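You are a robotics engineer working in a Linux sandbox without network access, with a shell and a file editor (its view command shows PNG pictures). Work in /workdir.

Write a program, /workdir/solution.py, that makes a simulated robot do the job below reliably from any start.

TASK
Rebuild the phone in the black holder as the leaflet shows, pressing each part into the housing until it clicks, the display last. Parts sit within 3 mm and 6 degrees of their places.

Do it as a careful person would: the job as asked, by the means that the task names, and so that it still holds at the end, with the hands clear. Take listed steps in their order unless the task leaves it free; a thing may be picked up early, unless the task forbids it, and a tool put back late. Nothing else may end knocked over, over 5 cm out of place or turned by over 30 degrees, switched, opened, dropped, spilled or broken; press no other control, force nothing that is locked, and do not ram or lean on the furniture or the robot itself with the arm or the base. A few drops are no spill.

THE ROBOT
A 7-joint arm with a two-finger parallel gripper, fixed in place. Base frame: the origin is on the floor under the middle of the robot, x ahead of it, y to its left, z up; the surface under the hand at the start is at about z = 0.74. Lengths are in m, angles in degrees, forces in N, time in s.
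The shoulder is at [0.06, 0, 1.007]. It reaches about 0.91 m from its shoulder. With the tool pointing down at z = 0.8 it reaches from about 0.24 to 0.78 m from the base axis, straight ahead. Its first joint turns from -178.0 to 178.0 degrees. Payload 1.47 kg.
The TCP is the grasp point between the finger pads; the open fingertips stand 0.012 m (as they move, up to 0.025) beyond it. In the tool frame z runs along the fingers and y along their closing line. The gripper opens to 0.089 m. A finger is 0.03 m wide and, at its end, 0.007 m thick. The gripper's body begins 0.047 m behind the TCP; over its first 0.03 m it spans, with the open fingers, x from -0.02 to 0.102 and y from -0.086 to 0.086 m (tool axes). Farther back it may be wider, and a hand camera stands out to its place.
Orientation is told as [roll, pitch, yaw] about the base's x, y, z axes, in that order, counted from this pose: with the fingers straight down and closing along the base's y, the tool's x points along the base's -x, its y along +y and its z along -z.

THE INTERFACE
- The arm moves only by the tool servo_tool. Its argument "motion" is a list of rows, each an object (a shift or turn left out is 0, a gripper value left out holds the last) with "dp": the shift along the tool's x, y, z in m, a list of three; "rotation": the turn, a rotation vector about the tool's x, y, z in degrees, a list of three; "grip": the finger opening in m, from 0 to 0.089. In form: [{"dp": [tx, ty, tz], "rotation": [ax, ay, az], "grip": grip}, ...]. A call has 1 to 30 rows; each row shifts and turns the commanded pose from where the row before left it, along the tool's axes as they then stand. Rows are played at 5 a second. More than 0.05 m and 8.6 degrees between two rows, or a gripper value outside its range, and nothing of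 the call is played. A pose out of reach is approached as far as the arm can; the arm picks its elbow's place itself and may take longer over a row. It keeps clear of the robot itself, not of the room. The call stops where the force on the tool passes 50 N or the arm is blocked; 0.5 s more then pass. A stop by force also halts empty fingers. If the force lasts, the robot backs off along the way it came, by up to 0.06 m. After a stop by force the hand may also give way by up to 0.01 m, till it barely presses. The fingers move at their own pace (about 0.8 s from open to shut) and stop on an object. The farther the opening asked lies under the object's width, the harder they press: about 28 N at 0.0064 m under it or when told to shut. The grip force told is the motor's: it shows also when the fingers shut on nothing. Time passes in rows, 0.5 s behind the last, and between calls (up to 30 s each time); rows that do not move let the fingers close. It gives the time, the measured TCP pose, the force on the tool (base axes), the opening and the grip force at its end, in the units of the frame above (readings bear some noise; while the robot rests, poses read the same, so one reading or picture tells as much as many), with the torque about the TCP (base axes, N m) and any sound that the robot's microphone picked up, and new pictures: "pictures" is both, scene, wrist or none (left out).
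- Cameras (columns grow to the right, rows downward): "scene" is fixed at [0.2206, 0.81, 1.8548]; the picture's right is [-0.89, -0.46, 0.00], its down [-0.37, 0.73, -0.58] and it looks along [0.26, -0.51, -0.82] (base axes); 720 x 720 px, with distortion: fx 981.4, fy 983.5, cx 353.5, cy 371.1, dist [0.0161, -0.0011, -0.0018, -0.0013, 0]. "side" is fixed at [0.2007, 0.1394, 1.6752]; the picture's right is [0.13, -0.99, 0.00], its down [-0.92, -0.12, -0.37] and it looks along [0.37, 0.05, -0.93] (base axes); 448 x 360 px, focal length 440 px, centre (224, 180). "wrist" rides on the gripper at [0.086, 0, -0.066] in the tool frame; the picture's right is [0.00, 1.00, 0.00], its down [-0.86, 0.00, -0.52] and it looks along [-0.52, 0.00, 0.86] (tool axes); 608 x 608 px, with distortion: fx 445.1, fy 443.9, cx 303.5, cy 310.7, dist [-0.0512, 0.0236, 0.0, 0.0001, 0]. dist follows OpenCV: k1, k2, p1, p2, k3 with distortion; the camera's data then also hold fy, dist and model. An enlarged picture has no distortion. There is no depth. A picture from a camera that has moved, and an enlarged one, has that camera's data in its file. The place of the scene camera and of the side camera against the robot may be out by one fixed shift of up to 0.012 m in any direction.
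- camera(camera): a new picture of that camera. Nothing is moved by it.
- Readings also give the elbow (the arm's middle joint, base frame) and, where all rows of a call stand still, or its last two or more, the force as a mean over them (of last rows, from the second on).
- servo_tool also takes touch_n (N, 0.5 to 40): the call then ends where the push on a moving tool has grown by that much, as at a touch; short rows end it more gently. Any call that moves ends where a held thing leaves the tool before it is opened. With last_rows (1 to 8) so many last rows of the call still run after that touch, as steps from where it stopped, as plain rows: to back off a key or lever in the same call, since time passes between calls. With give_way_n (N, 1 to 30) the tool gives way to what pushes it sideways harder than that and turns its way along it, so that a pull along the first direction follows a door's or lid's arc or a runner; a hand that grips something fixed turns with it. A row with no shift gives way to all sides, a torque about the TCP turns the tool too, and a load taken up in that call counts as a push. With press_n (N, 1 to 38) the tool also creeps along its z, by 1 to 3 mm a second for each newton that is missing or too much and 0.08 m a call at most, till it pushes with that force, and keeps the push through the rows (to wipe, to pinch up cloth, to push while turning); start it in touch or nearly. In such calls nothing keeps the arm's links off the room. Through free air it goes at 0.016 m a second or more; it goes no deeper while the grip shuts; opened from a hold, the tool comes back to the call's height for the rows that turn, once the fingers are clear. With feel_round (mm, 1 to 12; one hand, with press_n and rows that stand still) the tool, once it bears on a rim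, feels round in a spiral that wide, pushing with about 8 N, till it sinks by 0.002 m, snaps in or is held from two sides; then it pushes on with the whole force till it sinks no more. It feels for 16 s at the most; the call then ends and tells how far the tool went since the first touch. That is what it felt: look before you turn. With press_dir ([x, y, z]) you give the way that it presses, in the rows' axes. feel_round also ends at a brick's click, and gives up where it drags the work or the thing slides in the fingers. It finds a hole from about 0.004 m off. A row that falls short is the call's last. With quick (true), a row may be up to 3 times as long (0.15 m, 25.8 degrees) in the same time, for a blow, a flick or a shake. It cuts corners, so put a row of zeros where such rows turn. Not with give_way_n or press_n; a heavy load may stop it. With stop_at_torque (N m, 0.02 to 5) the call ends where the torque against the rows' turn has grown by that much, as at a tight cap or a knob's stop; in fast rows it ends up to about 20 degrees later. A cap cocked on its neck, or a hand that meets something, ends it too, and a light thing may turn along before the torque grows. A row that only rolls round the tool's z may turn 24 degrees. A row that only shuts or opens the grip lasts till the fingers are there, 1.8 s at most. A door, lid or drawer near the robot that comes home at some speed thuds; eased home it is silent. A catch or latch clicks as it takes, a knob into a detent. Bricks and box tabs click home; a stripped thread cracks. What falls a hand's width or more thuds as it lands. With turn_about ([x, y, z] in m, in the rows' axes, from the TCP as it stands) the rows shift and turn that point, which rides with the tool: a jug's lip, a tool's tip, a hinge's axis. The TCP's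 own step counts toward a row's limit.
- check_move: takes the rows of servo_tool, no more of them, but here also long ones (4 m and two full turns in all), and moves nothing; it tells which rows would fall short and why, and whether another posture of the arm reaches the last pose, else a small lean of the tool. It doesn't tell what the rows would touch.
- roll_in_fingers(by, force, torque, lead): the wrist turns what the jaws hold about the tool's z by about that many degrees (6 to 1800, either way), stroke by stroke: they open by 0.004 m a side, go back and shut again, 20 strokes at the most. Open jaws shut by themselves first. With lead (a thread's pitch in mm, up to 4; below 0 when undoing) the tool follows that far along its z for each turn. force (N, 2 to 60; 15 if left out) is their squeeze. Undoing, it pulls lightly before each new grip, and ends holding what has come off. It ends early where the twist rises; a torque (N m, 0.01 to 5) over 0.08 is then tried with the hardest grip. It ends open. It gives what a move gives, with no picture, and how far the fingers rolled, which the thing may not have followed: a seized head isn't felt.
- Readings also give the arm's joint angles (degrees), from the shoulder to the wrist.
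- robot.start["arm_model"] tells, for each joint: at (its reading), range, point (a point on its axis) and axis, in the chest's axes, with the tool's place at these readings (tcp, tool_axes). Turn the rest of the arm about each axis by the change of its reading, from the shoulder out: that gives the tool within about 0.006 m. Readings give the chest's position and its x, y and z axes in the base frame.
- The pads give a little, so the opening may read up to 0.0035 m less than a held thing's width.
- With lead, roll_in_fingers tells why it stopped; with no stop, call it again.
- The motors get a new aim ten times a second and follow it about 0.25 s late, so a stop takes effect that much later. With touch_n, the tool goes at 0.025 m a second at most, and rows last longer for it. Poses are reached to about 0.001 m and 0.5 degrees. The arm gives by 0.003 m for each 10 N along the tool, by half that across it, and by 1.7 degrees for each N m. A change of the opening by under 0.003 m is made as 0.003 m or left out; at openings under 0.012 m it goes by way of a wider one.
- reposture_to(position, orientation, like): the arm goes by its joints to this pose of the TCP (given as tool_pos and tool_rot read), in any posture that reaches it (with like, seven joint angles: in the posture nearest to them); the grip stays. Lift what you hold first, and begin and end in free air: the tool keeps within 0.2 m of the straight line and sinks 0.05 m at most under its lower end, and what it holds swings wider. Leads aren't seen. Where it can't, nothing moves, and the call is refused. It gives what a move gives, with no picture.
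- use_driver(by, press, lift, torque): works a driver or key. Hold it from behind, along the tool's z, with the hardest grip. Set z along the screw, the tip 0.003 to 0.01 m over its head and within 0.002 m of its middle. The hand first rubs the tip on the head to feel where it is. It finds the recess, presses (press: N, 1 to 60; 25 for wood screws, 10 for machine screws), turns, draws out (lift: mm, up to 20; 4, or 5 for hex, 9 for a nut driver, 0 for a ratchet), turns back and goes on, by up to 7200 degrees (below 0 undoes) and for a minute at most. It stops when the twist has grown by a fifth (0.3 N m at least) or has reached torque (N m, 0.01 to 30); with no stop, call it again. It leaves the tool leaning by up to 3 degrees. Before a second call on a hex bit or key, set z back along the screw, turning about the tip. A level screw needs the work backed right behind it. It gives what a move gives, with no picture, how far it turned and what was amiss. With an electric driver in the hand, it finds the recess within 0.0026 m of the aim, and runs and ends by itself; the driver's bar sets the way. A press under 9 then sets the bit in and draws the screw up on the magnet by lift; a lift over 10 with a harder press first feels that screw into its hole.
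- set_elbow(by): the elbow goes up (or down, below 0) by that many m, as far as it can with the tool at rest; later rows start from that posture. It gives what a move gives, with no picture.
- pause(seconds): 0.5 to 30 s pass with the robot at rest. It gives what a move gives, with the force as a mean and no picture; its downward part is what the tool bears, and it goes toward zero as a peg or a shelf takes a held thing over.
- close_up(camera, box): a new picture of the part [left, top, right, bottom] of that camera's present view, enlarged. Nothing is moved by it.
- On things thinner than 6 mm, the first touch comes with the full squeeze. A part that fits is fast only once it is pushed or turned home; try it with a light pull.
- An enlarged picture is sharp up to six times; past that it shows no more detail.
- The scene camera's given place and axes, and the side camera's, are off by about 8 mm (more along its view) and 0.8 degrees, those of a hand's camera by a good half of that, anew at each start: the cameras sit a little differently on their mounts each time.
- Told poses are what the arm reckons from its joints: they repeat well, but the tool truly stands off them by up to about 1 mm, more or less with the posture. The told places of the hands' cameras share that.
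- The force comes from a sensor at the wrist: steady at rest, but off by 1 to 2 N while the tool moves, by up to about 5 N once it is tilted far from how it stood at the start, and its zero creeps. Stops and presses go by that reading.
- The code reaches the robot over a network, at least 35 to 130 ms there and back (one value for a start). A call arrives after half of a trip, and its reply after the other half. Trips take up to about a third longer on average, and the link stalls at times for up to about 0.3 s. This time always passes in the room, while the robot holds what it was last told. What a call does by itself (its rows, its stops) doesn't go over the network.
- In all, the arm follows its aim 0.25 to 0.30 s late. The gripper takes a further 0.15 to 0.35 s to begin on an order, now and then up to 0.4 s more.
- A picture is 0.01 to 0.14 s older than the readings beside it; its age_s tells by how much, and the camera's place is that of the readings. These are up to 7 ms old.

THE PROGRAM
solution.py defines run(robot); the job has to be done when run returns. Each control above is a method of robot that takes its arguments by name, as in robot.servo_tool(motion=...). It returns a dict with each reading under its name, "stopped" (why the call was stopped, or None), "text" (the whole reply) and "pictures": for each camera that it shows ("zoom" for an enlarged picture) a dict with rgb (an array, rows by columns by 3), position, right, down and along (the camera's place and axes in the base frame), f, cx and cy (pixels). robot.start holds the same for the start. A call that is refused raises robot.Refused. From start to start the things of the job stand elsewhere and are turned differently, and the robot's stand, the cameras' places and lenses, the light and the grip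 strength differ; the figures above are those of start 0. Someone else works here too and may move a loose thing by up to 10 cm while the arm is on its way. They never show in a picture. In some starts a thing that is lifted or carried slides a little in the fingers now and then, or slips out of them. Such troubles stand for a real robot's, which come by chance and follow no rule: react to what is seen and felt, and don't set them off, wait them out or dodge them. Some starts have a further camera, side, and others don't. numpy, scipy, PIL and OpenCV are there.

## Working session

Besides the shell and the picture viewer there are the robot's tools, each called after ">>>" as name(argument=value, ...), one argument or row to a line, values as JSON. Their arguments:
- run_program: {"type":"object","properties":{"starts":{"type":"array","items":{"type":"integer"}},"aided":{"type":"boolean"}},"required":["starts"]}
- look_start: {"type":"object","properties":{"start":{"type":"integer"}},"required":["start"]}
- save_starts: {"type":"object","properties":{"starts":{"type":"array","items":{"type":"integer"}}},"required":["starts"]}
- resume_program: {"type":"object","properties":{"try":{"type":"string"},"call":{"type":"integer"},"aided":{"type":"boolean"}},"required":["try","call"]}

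Start 0 reads:
time_s: 0.0
tool_pos: [0.4255, -0.1494, 1.0202]
tool_rot: [0.1, 0.0, 0.0]
ft_force: [0.0, 0.0, 0.0]
moment: [0.0, 0.0, 0.0]
grip_width: 0.0888
finger_force: 0.0
joint angles: [-40.6, -16.7, 16.2, 124.6, 4.9, 71.6, 153.4]
elbow: [0.0419, 0.035, 1.3019]
chest position: [-0.0, -0.0002, 1.0069]
chest axes: [[1.0, 0.0004, 0.0], [-0.0004, 1.0, 0.0], [0.0, 0.0, 1.0]]
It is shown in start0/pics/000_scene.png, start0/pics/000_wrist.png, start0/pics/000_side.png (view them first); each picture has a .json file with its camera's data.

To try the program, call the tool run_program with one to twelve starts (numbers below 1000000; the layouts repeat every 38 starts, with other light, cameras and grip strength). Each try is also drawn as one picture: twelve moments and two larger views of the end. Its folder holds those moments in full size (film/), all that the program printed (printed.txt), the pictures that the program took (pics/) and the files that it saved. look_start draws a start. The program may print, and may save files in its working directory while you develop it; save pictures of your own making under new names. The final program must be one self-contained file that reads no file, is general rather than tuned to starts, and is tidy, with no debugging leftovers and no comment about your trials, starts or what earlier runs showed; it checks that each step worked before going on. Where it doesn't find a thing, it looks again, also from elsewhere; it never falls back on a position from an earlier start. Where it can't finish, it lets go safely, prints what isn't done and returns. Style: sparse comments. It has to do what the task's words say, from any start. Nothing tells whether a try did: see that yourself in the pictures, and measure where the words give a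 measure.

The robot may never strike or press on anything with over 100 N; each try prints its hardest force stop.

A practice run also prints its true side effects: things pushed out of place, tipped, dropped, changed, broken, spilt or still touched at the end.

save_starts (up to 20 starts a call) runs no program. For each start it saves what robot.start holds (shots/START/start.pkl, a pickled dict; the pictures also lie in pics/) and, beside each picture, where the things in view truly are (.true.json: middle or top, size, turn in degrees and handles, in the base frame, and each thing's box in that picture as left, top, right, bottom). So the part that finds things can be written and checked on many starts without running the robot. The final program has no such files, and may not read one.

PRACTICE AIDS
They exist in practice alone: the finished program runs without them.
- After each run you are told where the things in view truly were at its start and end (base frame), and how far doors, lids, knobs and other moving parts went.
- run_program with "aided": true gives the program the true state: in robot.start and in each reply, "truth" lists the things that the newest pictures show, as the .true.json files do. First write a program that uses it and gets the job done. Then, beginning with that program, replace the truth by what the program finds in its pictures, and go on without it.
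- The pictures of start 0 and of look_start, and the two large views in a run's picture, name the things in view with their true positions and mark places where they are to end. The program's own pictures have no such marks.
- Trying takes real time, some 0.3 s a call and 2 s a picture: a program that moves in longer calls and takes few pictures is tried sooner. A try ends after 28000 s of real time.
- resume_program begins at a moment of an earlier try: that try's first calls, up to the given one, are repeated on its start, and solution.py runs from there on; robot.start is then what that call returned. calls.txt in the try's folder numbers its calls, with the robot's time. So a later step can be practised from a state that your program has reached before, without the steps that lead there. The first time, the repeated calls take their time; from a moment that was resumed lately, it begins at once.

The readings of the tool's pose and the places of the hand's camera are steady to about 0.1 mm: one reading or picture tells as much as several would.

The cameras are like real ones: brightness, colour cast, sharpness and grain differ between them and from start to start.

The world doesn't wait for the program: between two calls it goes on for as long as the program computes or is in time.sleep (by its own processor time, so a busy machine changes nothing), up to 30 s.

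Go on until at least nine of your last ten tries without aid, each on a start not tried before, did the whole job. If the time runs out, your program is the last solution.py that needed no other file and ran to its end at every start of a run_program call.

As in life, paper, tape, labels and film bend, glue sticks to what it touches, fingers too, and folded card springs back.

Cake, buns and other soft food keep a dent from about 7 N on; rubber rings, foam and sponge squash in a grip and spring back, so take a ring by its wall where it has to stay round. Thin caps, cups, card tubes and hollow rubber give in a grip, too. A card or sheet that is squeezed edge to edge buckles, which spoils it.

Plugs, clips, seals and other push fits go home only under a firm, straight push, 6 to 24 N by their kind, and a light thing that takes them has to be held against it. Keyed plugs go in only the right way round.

```bash
cd /workdir; ls -laR . | head -50; cat start0/pics/*.json; nproc; free -g; python3 -V
```

```text
.:
total 16
drwxr-xr-x  4 agent agent 4096 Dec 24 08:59 .
drwxr-xr-x 22 root  root  4096 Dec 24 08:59 ..
drwxr-xr-x  2 agent agent 4096 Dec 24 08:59 pics
drwxr-xr-x  3 agent agent 4096 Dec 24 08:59 start0

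./pics:
total 8
drwxr-xr-x 2 agent agent 4096 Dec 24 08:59 .
drwxr-xr-x 4 agent agent 4096 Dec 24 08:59 ..

./start0:
total 12
drwxr-xr-x 3 agent agent 4096 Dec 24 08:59 .
drwxr-xr-x 4 agent agent 4096 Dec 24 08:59 ..
drwxr-xr-x 2 agent agent 4096 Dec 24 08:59 pics

./start0/pics:
total 1568
drwxr-xr-x 2 agent agent   4096 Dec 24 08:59 .
drwxr-xr-x 3 agent agent   4096 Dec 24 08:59 ..
-rw-r--r-- 1 agent agent    277 Jan  1  1970 000_scene.json
-rw-r--r-- 1 agent agent 759371 Jan  1  1970 000_scene.png
-rw-r--r-- 1 agent agent    198 Jan  1  1970 000_side.json
-rw-r--r-- 1 agent agent 286872 Jan  1  1970 000_side.png
-rw-r--r-- 1 agent agent    269 Jan  1  1970 000_wrist.json
-rw-r--r-- 1 agent agent 530717 Jan  1  1970 000_wrist.png
{"position": [0.2206, 0.81, 1.8548], "right": [-0.8896, -0.4567, 0.0], "down": [-0.3725, 0.7256, -0.5786], "along": [0.2642, -0.5147, -0.8156], "f": 981.4, "cx": 353.5, "cy": 371.1, "fy": 983.5, "dist": [0.0161, -0.0011, -0.0018, -0.0013, 0], "model": "radial", "age_s": 0.067}{"position": [0.2007, 0.1394, 1.6752], "right": [0.1271, -0.9919, 0.0], "down": [-0.9201, -0.1179, -0.3736], "along": [0.3706, 0.0475, -0.9276], "f": 439.6, "cx": 224.0, "cy": 180.0, "age_s": 0.074}{"position": [0.3388, -0.1499, 1.0874], "right": [0.0008, 1.0, 0.0032], "down": [0.8559, -0.0024, 0.517], "along": [0.517, 0.0023, -0.8559], "f": 445.1, "cx": 303.5, "cy": 310.7, "fy": 443.9, "dist": [-0.0512, 0.0236, 0.0, 0.0001, 0], "model": "radial", "age_s": 0.033}2
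               total        used        free      shared  buff/cache   available
Mem:               3           0           3           0           0           3
Swap:              0           0           0
Python 3.13.15
```

View /workdir/start0/pics/000_scene.png

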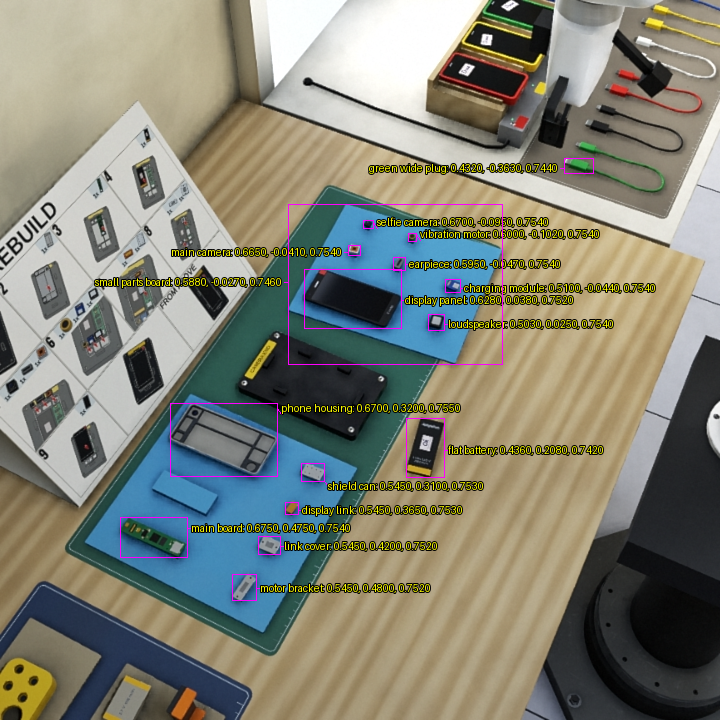

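View /workdir/start0/pics/000_wrist.png

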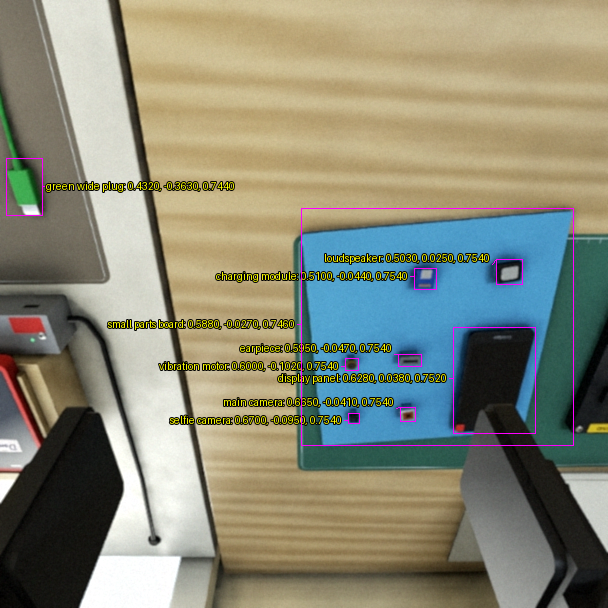

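View /workdir/start0/pics/000_side.png

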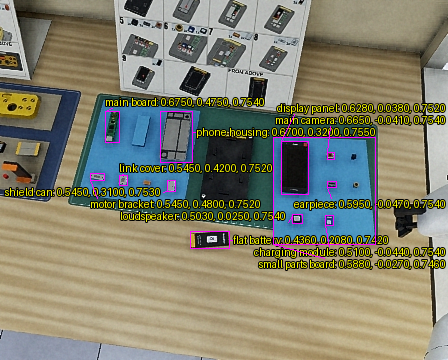

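>>> save_starts(
  starts=[0,1,2,3,4,5,6,7,8,9,10,11,12,13,14,15,16,17,18,19],
)

```text
shots/0: start.pkl, pics/000_scene.true.json, pics/000_wrist.true.json, pics/000_side.true.json
shots/1: start.pkl, pics/000_scene.true.json, pics/000_wrist.true.json, pics/000_side.true.json
shots/2: start.pkl, pics/000_scene.true.json, pics/000_wrist.true.json, pics/000_side.true.json
shots/3: start.pkl, pics/000_scene.true.json, pics/000_wrist.true.json, pics/000_side.true.json
shots/4: start.pkl, pics/000_scene.true.json, pics/000_wrist.true.json, pics/000_side.true.json
shots/5: start.pkl, pics/000_scene.true.json, pics/000_wrist.true.json, pics/000_side.true.json
shots/6: start.pkl, pics/000_scene.true.json, pics/000_wrist.true.json, pics/000_side.true.json
shots/7: start.pkl, pics/000_scene.true.json, pics/000_wrist.true.json, pics/000_side.true.json
shots/8: start.pkl, pics/000_scene.true.json, pics/000_wrist.true.json, pics/000_side.true.json
shots/9: start.pkl, pics/000_scene.true.json, pics/000_wrist.true.json, pics/000_side.true.json
shots/10: start.pkl, pics/000_scene.true.json, pics/000_wrist.true.json, pics/000_side.true.json
shots/11: start.pkl, pics/000_scene.true.json, pics/000_wrist.true.json, pics/000_side.true.json
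shots/12: start.pkl, pics/000_scene.true.json, pics/000_wrist.true.json, pics/000_side.true.json
shots/13: start.pkl, pics/000_scene.true.json, pics/000_wrist.true.json, pics/000_side.true.json
shots/14: start.pkl, pics/000_scene.true.json, pics/000_wrist.true.json, pics/000_side.true.json
shots/15: start.pkl, pics/000_scene.true.json, pics/000_wrist.true.json, pics/000_side.true.json
shots/16: start.pkl, pics/000_scene.true.json, pics/000_wrist.true.json, pics/000_side.true.json
shots/17: start.pkl, pics/000_scene.true.json, pics/000_wrist.true.json, pics/000_side.true.json
shots/18: start.pkl, pics/000_scene.true.json, pics/000_wrist.true.json, pics/000_side.true.json
shots/19: start.pkl, pics/000_scene.true.json, pics/000_wrist.true.json, pics/000_side.true.json
```

```bash
cd /workdir; ls -R shots | head -30; cat shots/0/pics/*scene.true.json; python3 -c "
import pickle
d=pickle.load(open('shots/0/start.pkl','rb'))
for k,v in d.items():
    if k!='pictures': print(k,v)
    else:
        for c,p in v.items(): print(c,{a:(b if a!='rgb' else b.shape) for a,b in p.items()})
"; pip list 2>/dev/null
```

```text
shots:
0
1
10
11
12
13
14
15
16
17
18
19
2
3
4
5
6
7
8
9

shots/0:
pics
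start.pkl

shots/0/pics:
000_scene.json
000_scene.png
000_scene.true.json
{"time_s": 0.0, "things": [{"name": "phone housing", "centre": [0.67, 0.32, 0.755], "size": [0.06, 0.128, 0.005], "yaw": -88.0, "tilt": 0, "foot_top_z": [0.752, 0.757], "box": [170, 403, 277, 476]}, {"name": "main board", "centre": [0.675, 0.475, 0.754], "size": [0.019, 0.082, 0.005], "yaw": -88.0, "tilt": 0, "foot_top_z": [0.752, 0.757], "box": [120, 517, 187, 557]}, {"name": "flat battery", "centre": [0.436, 0.208, 0.742], "size": [0.032, 0.082, 0.005], "yaw": -168.0, "tilt": 0, "foot_top_z": [0.74, 0.745], "box": [406, 418, 444, 477]}, {"name": "main camera", "centre": [0.665, -0.041, 0.754], "size": [0.014, 0.014, 0.005], "yaw": -79.0, "tilt": 0, "foot_top_z": [0.752, 0.757], "box": [348, 245, 360, 255]}, {"name": "earpiece", "centre": [0.595, -0.047, 0.754], "size": [0.02, 0.01, 0.005], "yaw": -89.0, "tilt": 0, "foot_top_z": [0.752, 0.757], "box": [393, 257, 405, 270]}, {"name": "selfie camera", "centre": [0.67, -0.095, 0.754], "size": [0.01, 0.01, 0.005], "yaw": -90.0, "tilt": 0, "foot_top_z": [0.752, 0.757], "box": [363, 220, 373, 228]}, {"name": "loudspeaker", "centre": [0.503, 0.025, 0.754], "size": [0.02, 0.018, 0.005], "yaw": -80.0, "tilt": 0, "foot_top_z": [0.752, 0.757], "box": [428, 314, 444, 330]}, {"name": "charging module", "centre": [0.51, -0.044, 0.754], "size": [0.016, 0.018, 0.004], "yaw": -91.0, "tilt": 0, "foot_top_z": [0.752, 0.756], "box": [445, 279, 460, 292]}, {"name": "vibration motor", "centre": [0.6, -0.102, 0.754], "size": [0.011, 0.011, 0.004], "yaw": -85.0, "tilt": 0, "foot_top_z": [0.752, 0.756], "box": [408, 233, 416, 241]}, {"name": "shield can", "centre": [0.545, 0.31, 0.753], "size": [0.016, 0.026, 0.003], "yaw": -86.0, "tilt": 0, "foot_top_z": [0.752, 0.755],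 "box": [301, 463, 324, 481]}, {"name": "display link", "centre": [0.545, 0.365, 0.753], "size": [0.015, 0.009, 0.002], "yaw": -95.0, "tilt": 0, "foot_top_z": [0.752, 0.754], "box": [285, 502, 298, 514]}, {"name": "link cover", "centre": [0.545, 0.42, 0.752], "size": [0.017, 0.023, 0.001], "yaw": -87.0, "tilt": 0, "foot_top_z": [0.752, 0.753], "box": [258, 536, 280, 554]}, {"name": "motor bracket", "centre": [0.545, 0.48, 0.752], "size": [0.032, 0.012, 0.001], "yaw": -94.0, "tilt": 0, "foot_top_z": [0.752, 0.753], "box": [232, 574, 256, 600]}, {"name": "display panel", "centre": [0.628, 0.038, 0.752], "size": [0.06, 0.128, 0.005], "yaw": -87.0, "tilt": 0, "foot_top_z": [0.75, 0.754], "box": [304, 269, 401, 328]}, {"name": "green wide plug", "centre": [0.432, -0.363, 0.744], "size": [0.016, 0.009, 0.044], "yaw": -90.0, "tilt": 90, "foot_top_z": [0.74, 0.749], "box": [564, 158, 593, 173]}, {"name": "small parts board", "centre": [0.588, -0.027, 0.746], "size": [0.22, 0.25, 0.012], "yaw": -85.0, "tilt": 0, "foot_top_z": [0.74, 0.752], "box": [288, 204, 502, 364]}]}stopped None
text time_s: 0.0
tool_pos: [0.4255, -0.1494, 1.0202]
tool_rot: [0.1, 0.0, 0.0]
ft_force: [0.0, 0.0, 0.0]
moment: [0.0, 0.0, 0.0]
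grip_width: 0.0888
finger_force: 0.0
joint angles: [-40.6, -16.7, 16.2, 124.6, 4.9, 71.6, 153.4]
elbow: [0.0419, 0.035, 1.3019]
chest position: [-0.0, -0.0002, 1.0069]
chest axes: [[1.0, 0.0004, 0.0], [-0.0004, 1.0, 0.0], [0.0, 0.0, 1.0]]
time_s 0.0
tool_pos [0.4255, -0.1494, 1.0202]
tool_rot [0.1, 0.0, 0.0]
ft_force [0.0, 0.0, 0.0]
moment [0.0, 0.0, 0.0]
grip_width 0.0888
finger_force 0.0
joint angles [-40.6, -16.7, 16.2, 124.6, 4.9, 71.6, 153.4]
elbow [0.0419, 0.035, 1.3019]
chest position [-0.0, -0.0002, 1.0069]
chest axes [[1.0, 0.0004, 0.0], [-0.0004, 1.0, 0.0], [0.0, 0.0, 1.0]]
scene {'position': array([0.2206, 0.81  , 1.8548]), 'right': array([-0.8896, -0.4567,  0.    ]), 'down': array([-0.3725,  0.7256, -0.5786]), 'along': array([ 0.2642, -0.5147, -0.8156]), 'f': 981.4, 'cx': 353.5, 'cy': 371.1, 'fy': 983.5, 'dist': array([ 0.0161, -0.0011, -0.0018, -0.0013,  0.    ]), 'model': 'radial', 'age_s': 0.067, 'rgb': (720, 720, 3)}
wrist {'position': array([ 0.3388, -0.1499,  1.0874]), 'right': array([8.0e-04, 1.0e+00, 3.2e-03]), 'down': array([ 0.8559, -0.0024,  0.517 ]), 'along': array([ 0.517 ,  0.0023, -0.8559]), 'f': 445.1, 'cx': 303.5, 'cy': 310.7, 'fy': 443.9, 'dist': array([-0.0512,  0.0236,  0.    ,  0.0001,  0.    ]), 'model': 'radial', 'age_s': 0.033, 'rgb': (608, 608, 3)}
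side {'position': array([0.2007, 0.1394, 1.6752]), 'right': array([ 0.1271, -0.9919,  0.    ]), 'down': array([-0.9201, -0.1179, -0.3736]), 'along': array([ 0.3706,  0.0475, -0.9276]), 'f': 439.6, 'cx': 224.0, 'cy': 180.0, 'age_s': 0.074, 'rgb': (360, 448, 3)}
arm_model {'at': [-40.6, -16.71, 16.21, 124.58, 4.9, 71.64, 153.42], 'range': [[-175.0, 175.0], [-116.0, 118.0], [-175.0, 175.0], [-3.0, 181.0], [-175.0, 175.0], [-95.0, 178.0], [-175.0, 175.0]], 'point': [[0.06, 0.0, 0.0], [0.06, 0.0, 0.0], [-0.004, 0.0548, 0.2806], [0.0422, 0.0345, 0.2951], [0.3576, -0.1159, 0.2601], [0.3576, -0.1159, 0.2601], [0.4254, -0.1498, 0.163]], 'axis': [[0.0, 0.0, 1.0], [0.6508, 0.7593, 0.0], [-0.2184, 0.1872, 0.9577], [0.422, 0.9031, -0.0803], [0.8484, -0.4245, -0.3162], [0.4477, 0.8942, 0.0007], [-0.0008, 0.0012, -1.0]], 'slides': [False, False, False, False, False, False, False], 'tcp': [0.4253, -0.1497, 0.0132], 'tool_axes': [[-1.0, 0.0002, 0.0008], [0.0002, 1.0, 0.0012], [-0.0008, 0.0012, -1.0]]}
```

```bash
cd /workdir; cat > lib_dev.py <<'E'
import pickle, json, numpy as np, cv2
from PIL import Image
def load(s): return pickle.load(open(f'shots/{s}/start.pkl','rb'))
def truth(s):
    t={}
    import glob
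    for f in glob.glob(f'shots/{s}/pics/*.true.json'):
        for th in json.load(open(f))['things']: t[th['name']]=th
    return t
def montage(ims,n,path):
    h=max(i.shape[0] for i in ims);w=max(i.shape[1] for i in ims)
    r=(len(ims)+n-1)//n
    M=np.zeros((r*h,n*w,3),np.uint8)
    for k,i in enumerate(ims):
        if i.ndim==2: i=np.dstack([i]*3)
        M[(k//n)*h:(k//n)*h+i.shape[0],(k%n)*w:(k%n)*w+i.shape[1]]=i
    Image.fromarray(M).save(path)
E
python3 -c "
from lib_dev import *
import scipy; print(cv2.__version__,scipy.__version__,np.__version__)
for s in range(20):
    d=load(s);t=truth(s)
    print(s,d['tool_pos'],d['tool_rot'],d['chest position'],list(d['pictures']),d['pictures']['scene']['position'])
    print('   ',[(k[:12],v['centre'],v['yaw']) for k,v in t.items() if k in('phone housing','main board','flat battery','display panel','small parts board')], len(t))
montage([load(s)['pictures']['scene']['rgb'] for s in range(1,7)],3,'m.png')
"
```

```text
4.12.0 1.16.1 2.3.5
0 [0.4255, -0.1494, 1.0202] [0.1, 0.0, 0.0] [-0.0, -0.0002, 1.0069] ['scene', 'wrist', 'side'] [0.2206 0.81   1.8548]
    [('phone housin', [0.67, 0.32, 0.755], -88.0), ('main board', [0.675, 0.475, 0.754], -88.0), ('flat battery', [0.436, 0.208, 0.742], -168.0), ('display pane', [0.628, 0.038, 0.752], -87.0), ('small parts ', [0.588, -0.027, 0.746], -85.0)] 16
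1 [0.2674, -0.4397, 0.9947] [0.0, 0.0, 0.1] [-0.0001, 0.0003, 1.007] ['scene', 'wrist', 'side'] [-0.1978 -0.1546  1.5432]
    [('phone housin', [0.463, -0.533, 0.755], -156.0), ('main board', [0.609, -0.479, 0.754], -156.0), ('flat battery', [0.582, -0.526, 0.752], 55.0), ('display pane', [0.115, -0.605, 0.752], -175.0), ('small parts ', [0.048, -0.568, 0.746], -173.0)] 16
2 [0.4322, -0.2483, 1.077] [0.0, 0.0, 0.2] [-0.0001, 0.0001, 1.0071] ['scene', 'wrist', 'side'] [0.3617 0.0796 1.7558]
    [('phone housin', [0.672, 0.243, 0.755], -109.0), ('main board', [0.733, 0.385, 0.754], -109.0), ('flat battery', [0.786, 0.413, 0.75], 126.0), ('display pane', [0.662, -0.067, 0.752], -85.0), ('small parts ', [0.625, -0.134, 0.746], -83.0)] 16
3 [0.4552, -0.2019, 1.0698] [0.0, 0.0, 0.0] [0.0001, 0.0, 1.007] ['scene', 'wrist', 'side'] [-0.1679 -0.1509  1.5458]
    [('phone housin', [0.444, -0.525, 0.755], 161.0), ('main board', [0.587, -0.585, 0.754], 161.0), ('flat battery', [0.304, -0.666, 0.742], 89.0), ('display pane', [0.094, -0.555, 0.752], 151.0)] 14
4 [0.4718, 0.2247, 1.0898] [0.0, 0.0, 0.0] [0.0, -0.0, 1.0071] ['scene', 'wrist', 'side'] [ 0.2431 -0.2765  1.56  ]
    [('phone housin', [0.647, 0.33, 0.755], -72.0), ('main board', [0.609, 0.481, 0.754], -72.0), ('flat battery', [0.731, 0.545, 0.742], -159.0), ('display pane', [0.567, 0.046, 0.752], -124.0), ('small parts ', [0.496, 0.018, 0.746], -122.0)] 16
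5 [0.2567, -0.357, 1.0041] [0.2, -0.1, -0.2] [-0.0001, 0.0001, 1.0071] ['scene', 'wrist', 'side'] [-0.3517 -0.0762  1.3307]
    [('phone housin', [0.288, -0.617, 0.755], -179.0), ('main board', [0.443, -0.626, 0.754], -179.0), ('flat battery', [0.253, -0.297, 0.742], 77.0), ('display pane', [0.061, -0.594, 0.752], -167.0), ('small parts ', [-0.011, -0.567, 0.746], -165.0)] 16
6 [0.2693, 0.3682, 1.0237] [0.0, 0.1, 0.0] [-0.0002, 0.0001, 1.0069] ['scene', 'wrist', 'side'] [ 0.3506 -0.363   1.4775]
    [('phone housin', [0.622, 0.38, 0.755], -71.0), ('main board', [0.581, 0.53, 0.754], -71.0), ('flat battery', [0.433, 0.53, 0.75], -133.0), ('display pane', [0.638, 0.045, 0.752], -101.0)] 16
7 [0.2241, -0.3751, 1.0534] [0.0, -0.1, 0.0] [-0.0, 0.0, 1.0071] ['scene', 'wrist', 'side'] [-0.5686 -0.1412  1.7115]
    [('phone housin', [0.394, -0.516, 0.755], -177.0), ('main board', [0.549, -0.518, 0.754], -177.0), ('flat battery', [0.157, -0.604, 0.757], 58.0), ('display pane', [0.109, -0.621, 0.752], 175.0), ('small parts ', [0.049, -0.573, 0.746], 177.0)] 16
8 [0.2319, 0.3634, 1.0606] [0.0, 0.0, 0.1] [0.0001, 0.0, 1.0071] ['scene', 'wrist', 'side'] [ 0.2321 -0.3741  1.3608]
    [('phone housin', [0.636, 0.363, 0.755], -93.0), ('main board', [0.654, 0.517, 0.754], -93.0), ('flat battery', [0.77, 0.13, 0.742], 139.0), ('display pane', [0.625, 0.117, 0.752], -94.0)] 14
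9 [0.3576, 0.1555, 0.9956] [0.0, 0.0, 0.1] [0.0001, -0.0001, 1.007] ['scene', 'wrist', 'side'] [ 0.2305 -0.6899  1.577 ]
    [('phone housin', [0.711, 0.354, 0.755], -79.0), ('main board', [0.692, 0.507, 0.754], -79.0), ('flat battery', [0.548, 0.417, 0.751], -98.0), ('display pane', [0.683, 0.042, 0.752], -97.0), ('small parts ', [0.633, -0.016, 0.746], -95.0)] 15
10 [0.4557, -0.0807, 1.0718] [0.1, 0.0, 0.1] [-0.0, 0.0, 1.0068] ['scene', 'wrist', 'side'] [ 0.1156 -0.473   1.4673]
    [('phone housin', [0.713, 0.057, 0.755], -90.0), ('main board', [0.723, 0.211, 0.754], -90.0), ('flat battery', [0.609, 0.293, 0.744], 7.0), ('display pane', [0.621, -0.216, 0.752], -101.0), ('small parts ', [0.566, -0.27, 0.746], -99.0)] 16
11 [-0.1102, -0.5036, 1.0881] [0.0, 0.0, 0.0] [0.0, 0.0, 1.007] ['scene', 'wrist', 'side'] [ 0.8946 -0.0111  1.3239]
    [('phone housin', [0.384, -0.525, 0.755], -167.0), ('main board', [0.537, -0.501, 0.754], -167.0), ('flat battery', [0.607, -0.474, 0.745], 123.0), ('display pane', [0.075, -0.536, 0.752], 150.0), ('small parts ', [0.041, -0.467, 0.746], 152.0)] 16
12 [0.4363, 0.3084, 1.0077] [0.0, -0.1, 0.1] [0.0, -0.0, 1.007] ['scene', 'wrist', 'side'] [ 0.0561 -0.9156  1.4969]
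    [('phone housin', [0.639, 0.13, 0.755], -112.0), ('main board', [0.708, 0.269, 0.754], -112.0), ('flat battery', [0.627, 0.303, 0.751], 41.0), ('display pane', [0.703, -0.142, 0.752], -106.0)] 16
13 [0.1602, -0.437, 1.0812] [0.0, 0.0, 0.0] [-0.0001, 0.0003, 1.007] ['scene', 'wrist', 'side'] [-0.5227 -0.1078  1.7224]
    [('phone housin', [0.371, -0.614, 0.755], -178.0), ('main board', [0.526, -0.619, 0.754], -178.0), ('flat battery', [0.541, -0.411, 0.744], -131.0), ('display pane', [0.074, -0.589, 0.752], 170.0), ('small parts ', [0.019, -0.536, 0.746], 172.0)] 15
14 [0.2452, 0.4007, 1.0424] [0.1, 0.0, 0.0] [-0.0, 0.0001, 1.0069] ['scene', 'wrist', 'side'] [ 0.3472 -0.3689  1.4535]
    [('phone housin', [0.566, 0.354, 0.755], -81.0), ('main board', [0.553, 0.509, 0.754], -81.0), ('flat battery', [0.541, 0.52, 0.756], 132.0), ('display pane', [0.571, 0.067, 0.752], -90.0)] 16
15 [0.468, -0.1609, 1.0531] [0.0, 0.1, 0.0] [-0.0001, 0.0, 1.007] ['scene', 'wrist', 'side'] [-0.0303  0.5982  1.3817]
    [('phone housin', [0.586, 0.235, 0.755], -111.0), ('main board', [0.651, 0.375, 0.754], -111.0), ('flat battery', [0.469, 0.385, 0.746], 18.0), ('display pane', [0.664, -0.093, 0.752], -100.0), ('small parts ', [0.611, -0.148, 0.746], -98.0)] 16
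16 [0.3914, 0.0143, 1.0887] [0.0, 0.0, 0.0] [0.0, -0.0001, 1.007] ['scene', 'wrist', 'side'] [ 0.3849 -0.4347  1.3723]
    [('phone housin', [0.6, 0.393, 0.755], -111.0), ('main board', [0.665, 0.533, 0.754], -111.0), ('flat battery', [0.418, 0.299, 0.742], -82.0), ('display pane', [0.663, 0.078, 0.752], -93.0), ('small parts ', [0.617, 0.017, 0.746], -91.0)] 15
17 [0.3748, 0.2717, 1.076] [0.0, -0.1, 0.1] [0.0002, 0.0002, 1.0071] ['scene', 'wrist', 'side'] [ 0.2351 -0.5475  1.8241]
    [('phone housin', [0.631, 0.267, 0.755], -100.0), ('main board', [0.667, 0.418, 0.754], -100.0), ('flat battery', [0.505, 0.265, 0.752], 80.0), ('display pane', [0.608, -0.038, 0.752], -120.0)] 15
18 [0.4027, 0.1222, 1.0647] [0.2, 0.0, 0.0] [0.0001, -0.0001, 1.0069] ['scene', 'wrist', 'side'] [ 0.3252 -0.3117  1.5443]
    [('phone housin', [0.695, 0.247, 0.755], -96.0), ('main board', [0.721, 0.4, 0.754], -96.0), ('flat battery', [0.714, 0.506, 0.742], -87.0), ('display pane', [0.622, 0.003, 0.752], -61.0), ('small parts ', [0.615, -0.073, 0.746], -59.0)] 15
19 [0.376, -0.1082, 1.0655] [0.0, 0.1, 0.1] [0.0001, 0.0, 1.007] ['scene', 'wrist', 'side'] [ 0.1195 -0.5501  1.4734]
    [('phone housin', [0.684, 0.01, 0.755], -87.0), ('main board', [0.686, 0.165, 0.754], -87.0), ('flat battery', [0.433, -0.02, 0.742], -21.0), ('display pane', [0.598, -0.244, 0.752], -88.0), ('small parts ', [0.558, -0.309, 0.746], -86.0)] 15
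```

View /workdir/m.png

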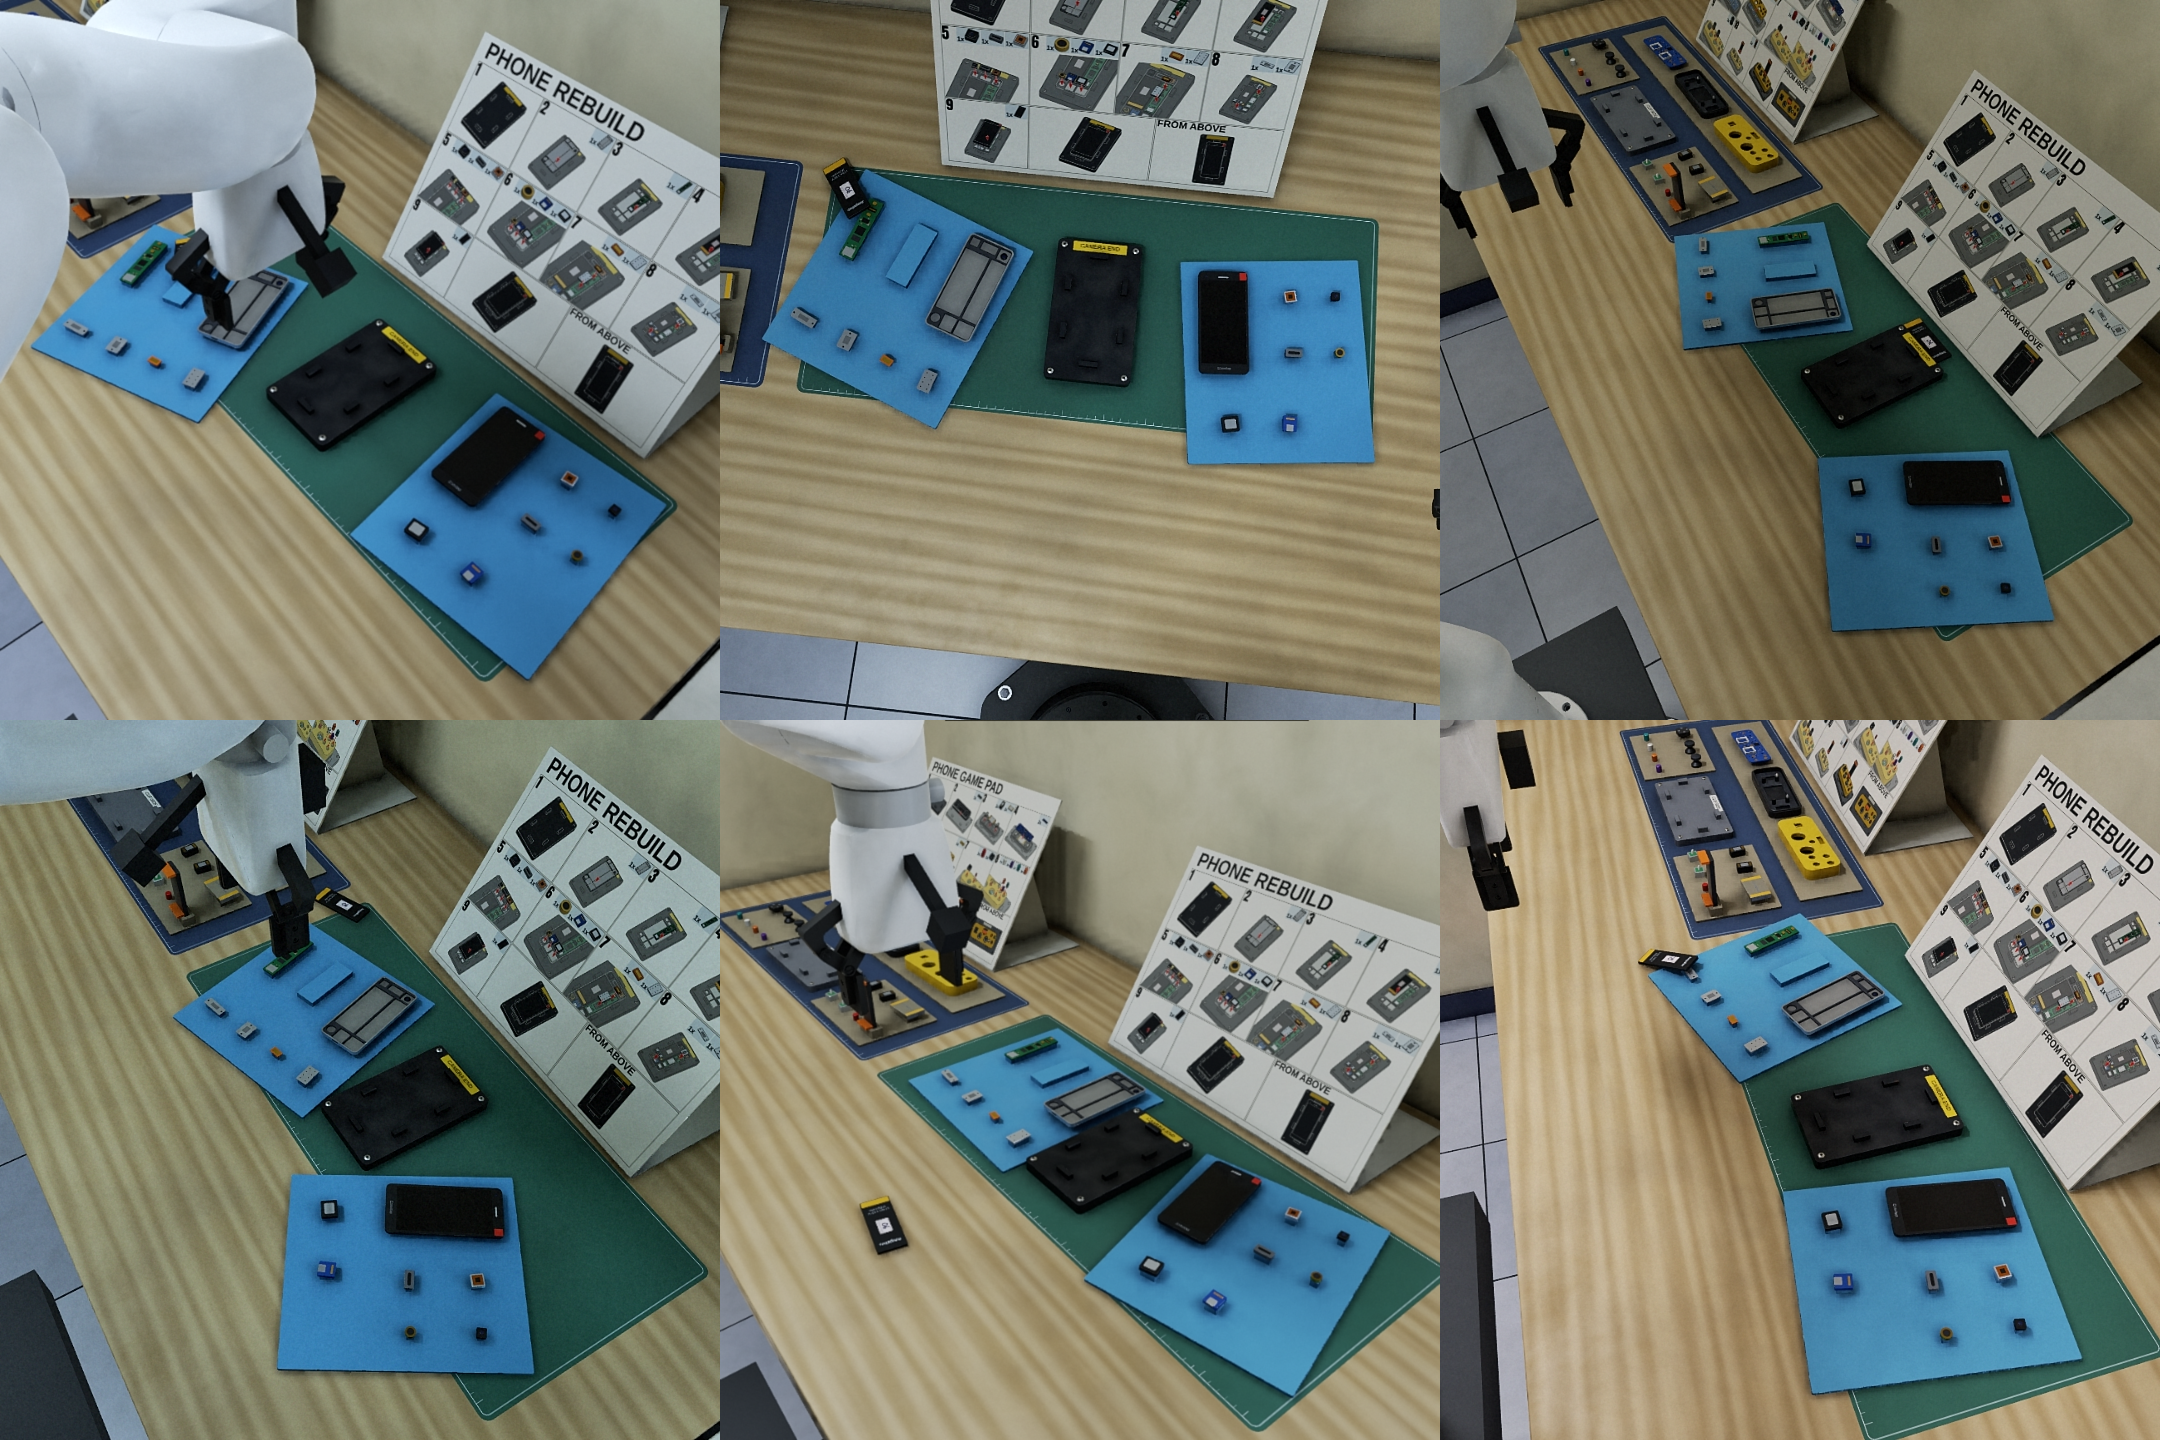

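```bash
cd /workdir; cat > solution.py <<'E'
from PIL import Image
def run(robot):
    print(robot.start.keys())
    k=0
    for box in ([380,30,720,370],[420,130,720,460]):
        r=robot.close_up(camera='scene',box=box)
        print(r['text']); print({a:(b if a!='rgb' else b.shape) for a,b in r['pictures']['zoom'].items()})
    r=robot.camera(camera='side')
E
python3 -c "
from lib_dev import *
montage([load(s)['pictures']['side']['rgb'] for s in range(0,20)],5,'m.png')
montage([load(s)['pictures']['scene']['rgb'] for s in range(7,19)],4,'m2.png')
"
```

```text
(no output)
```

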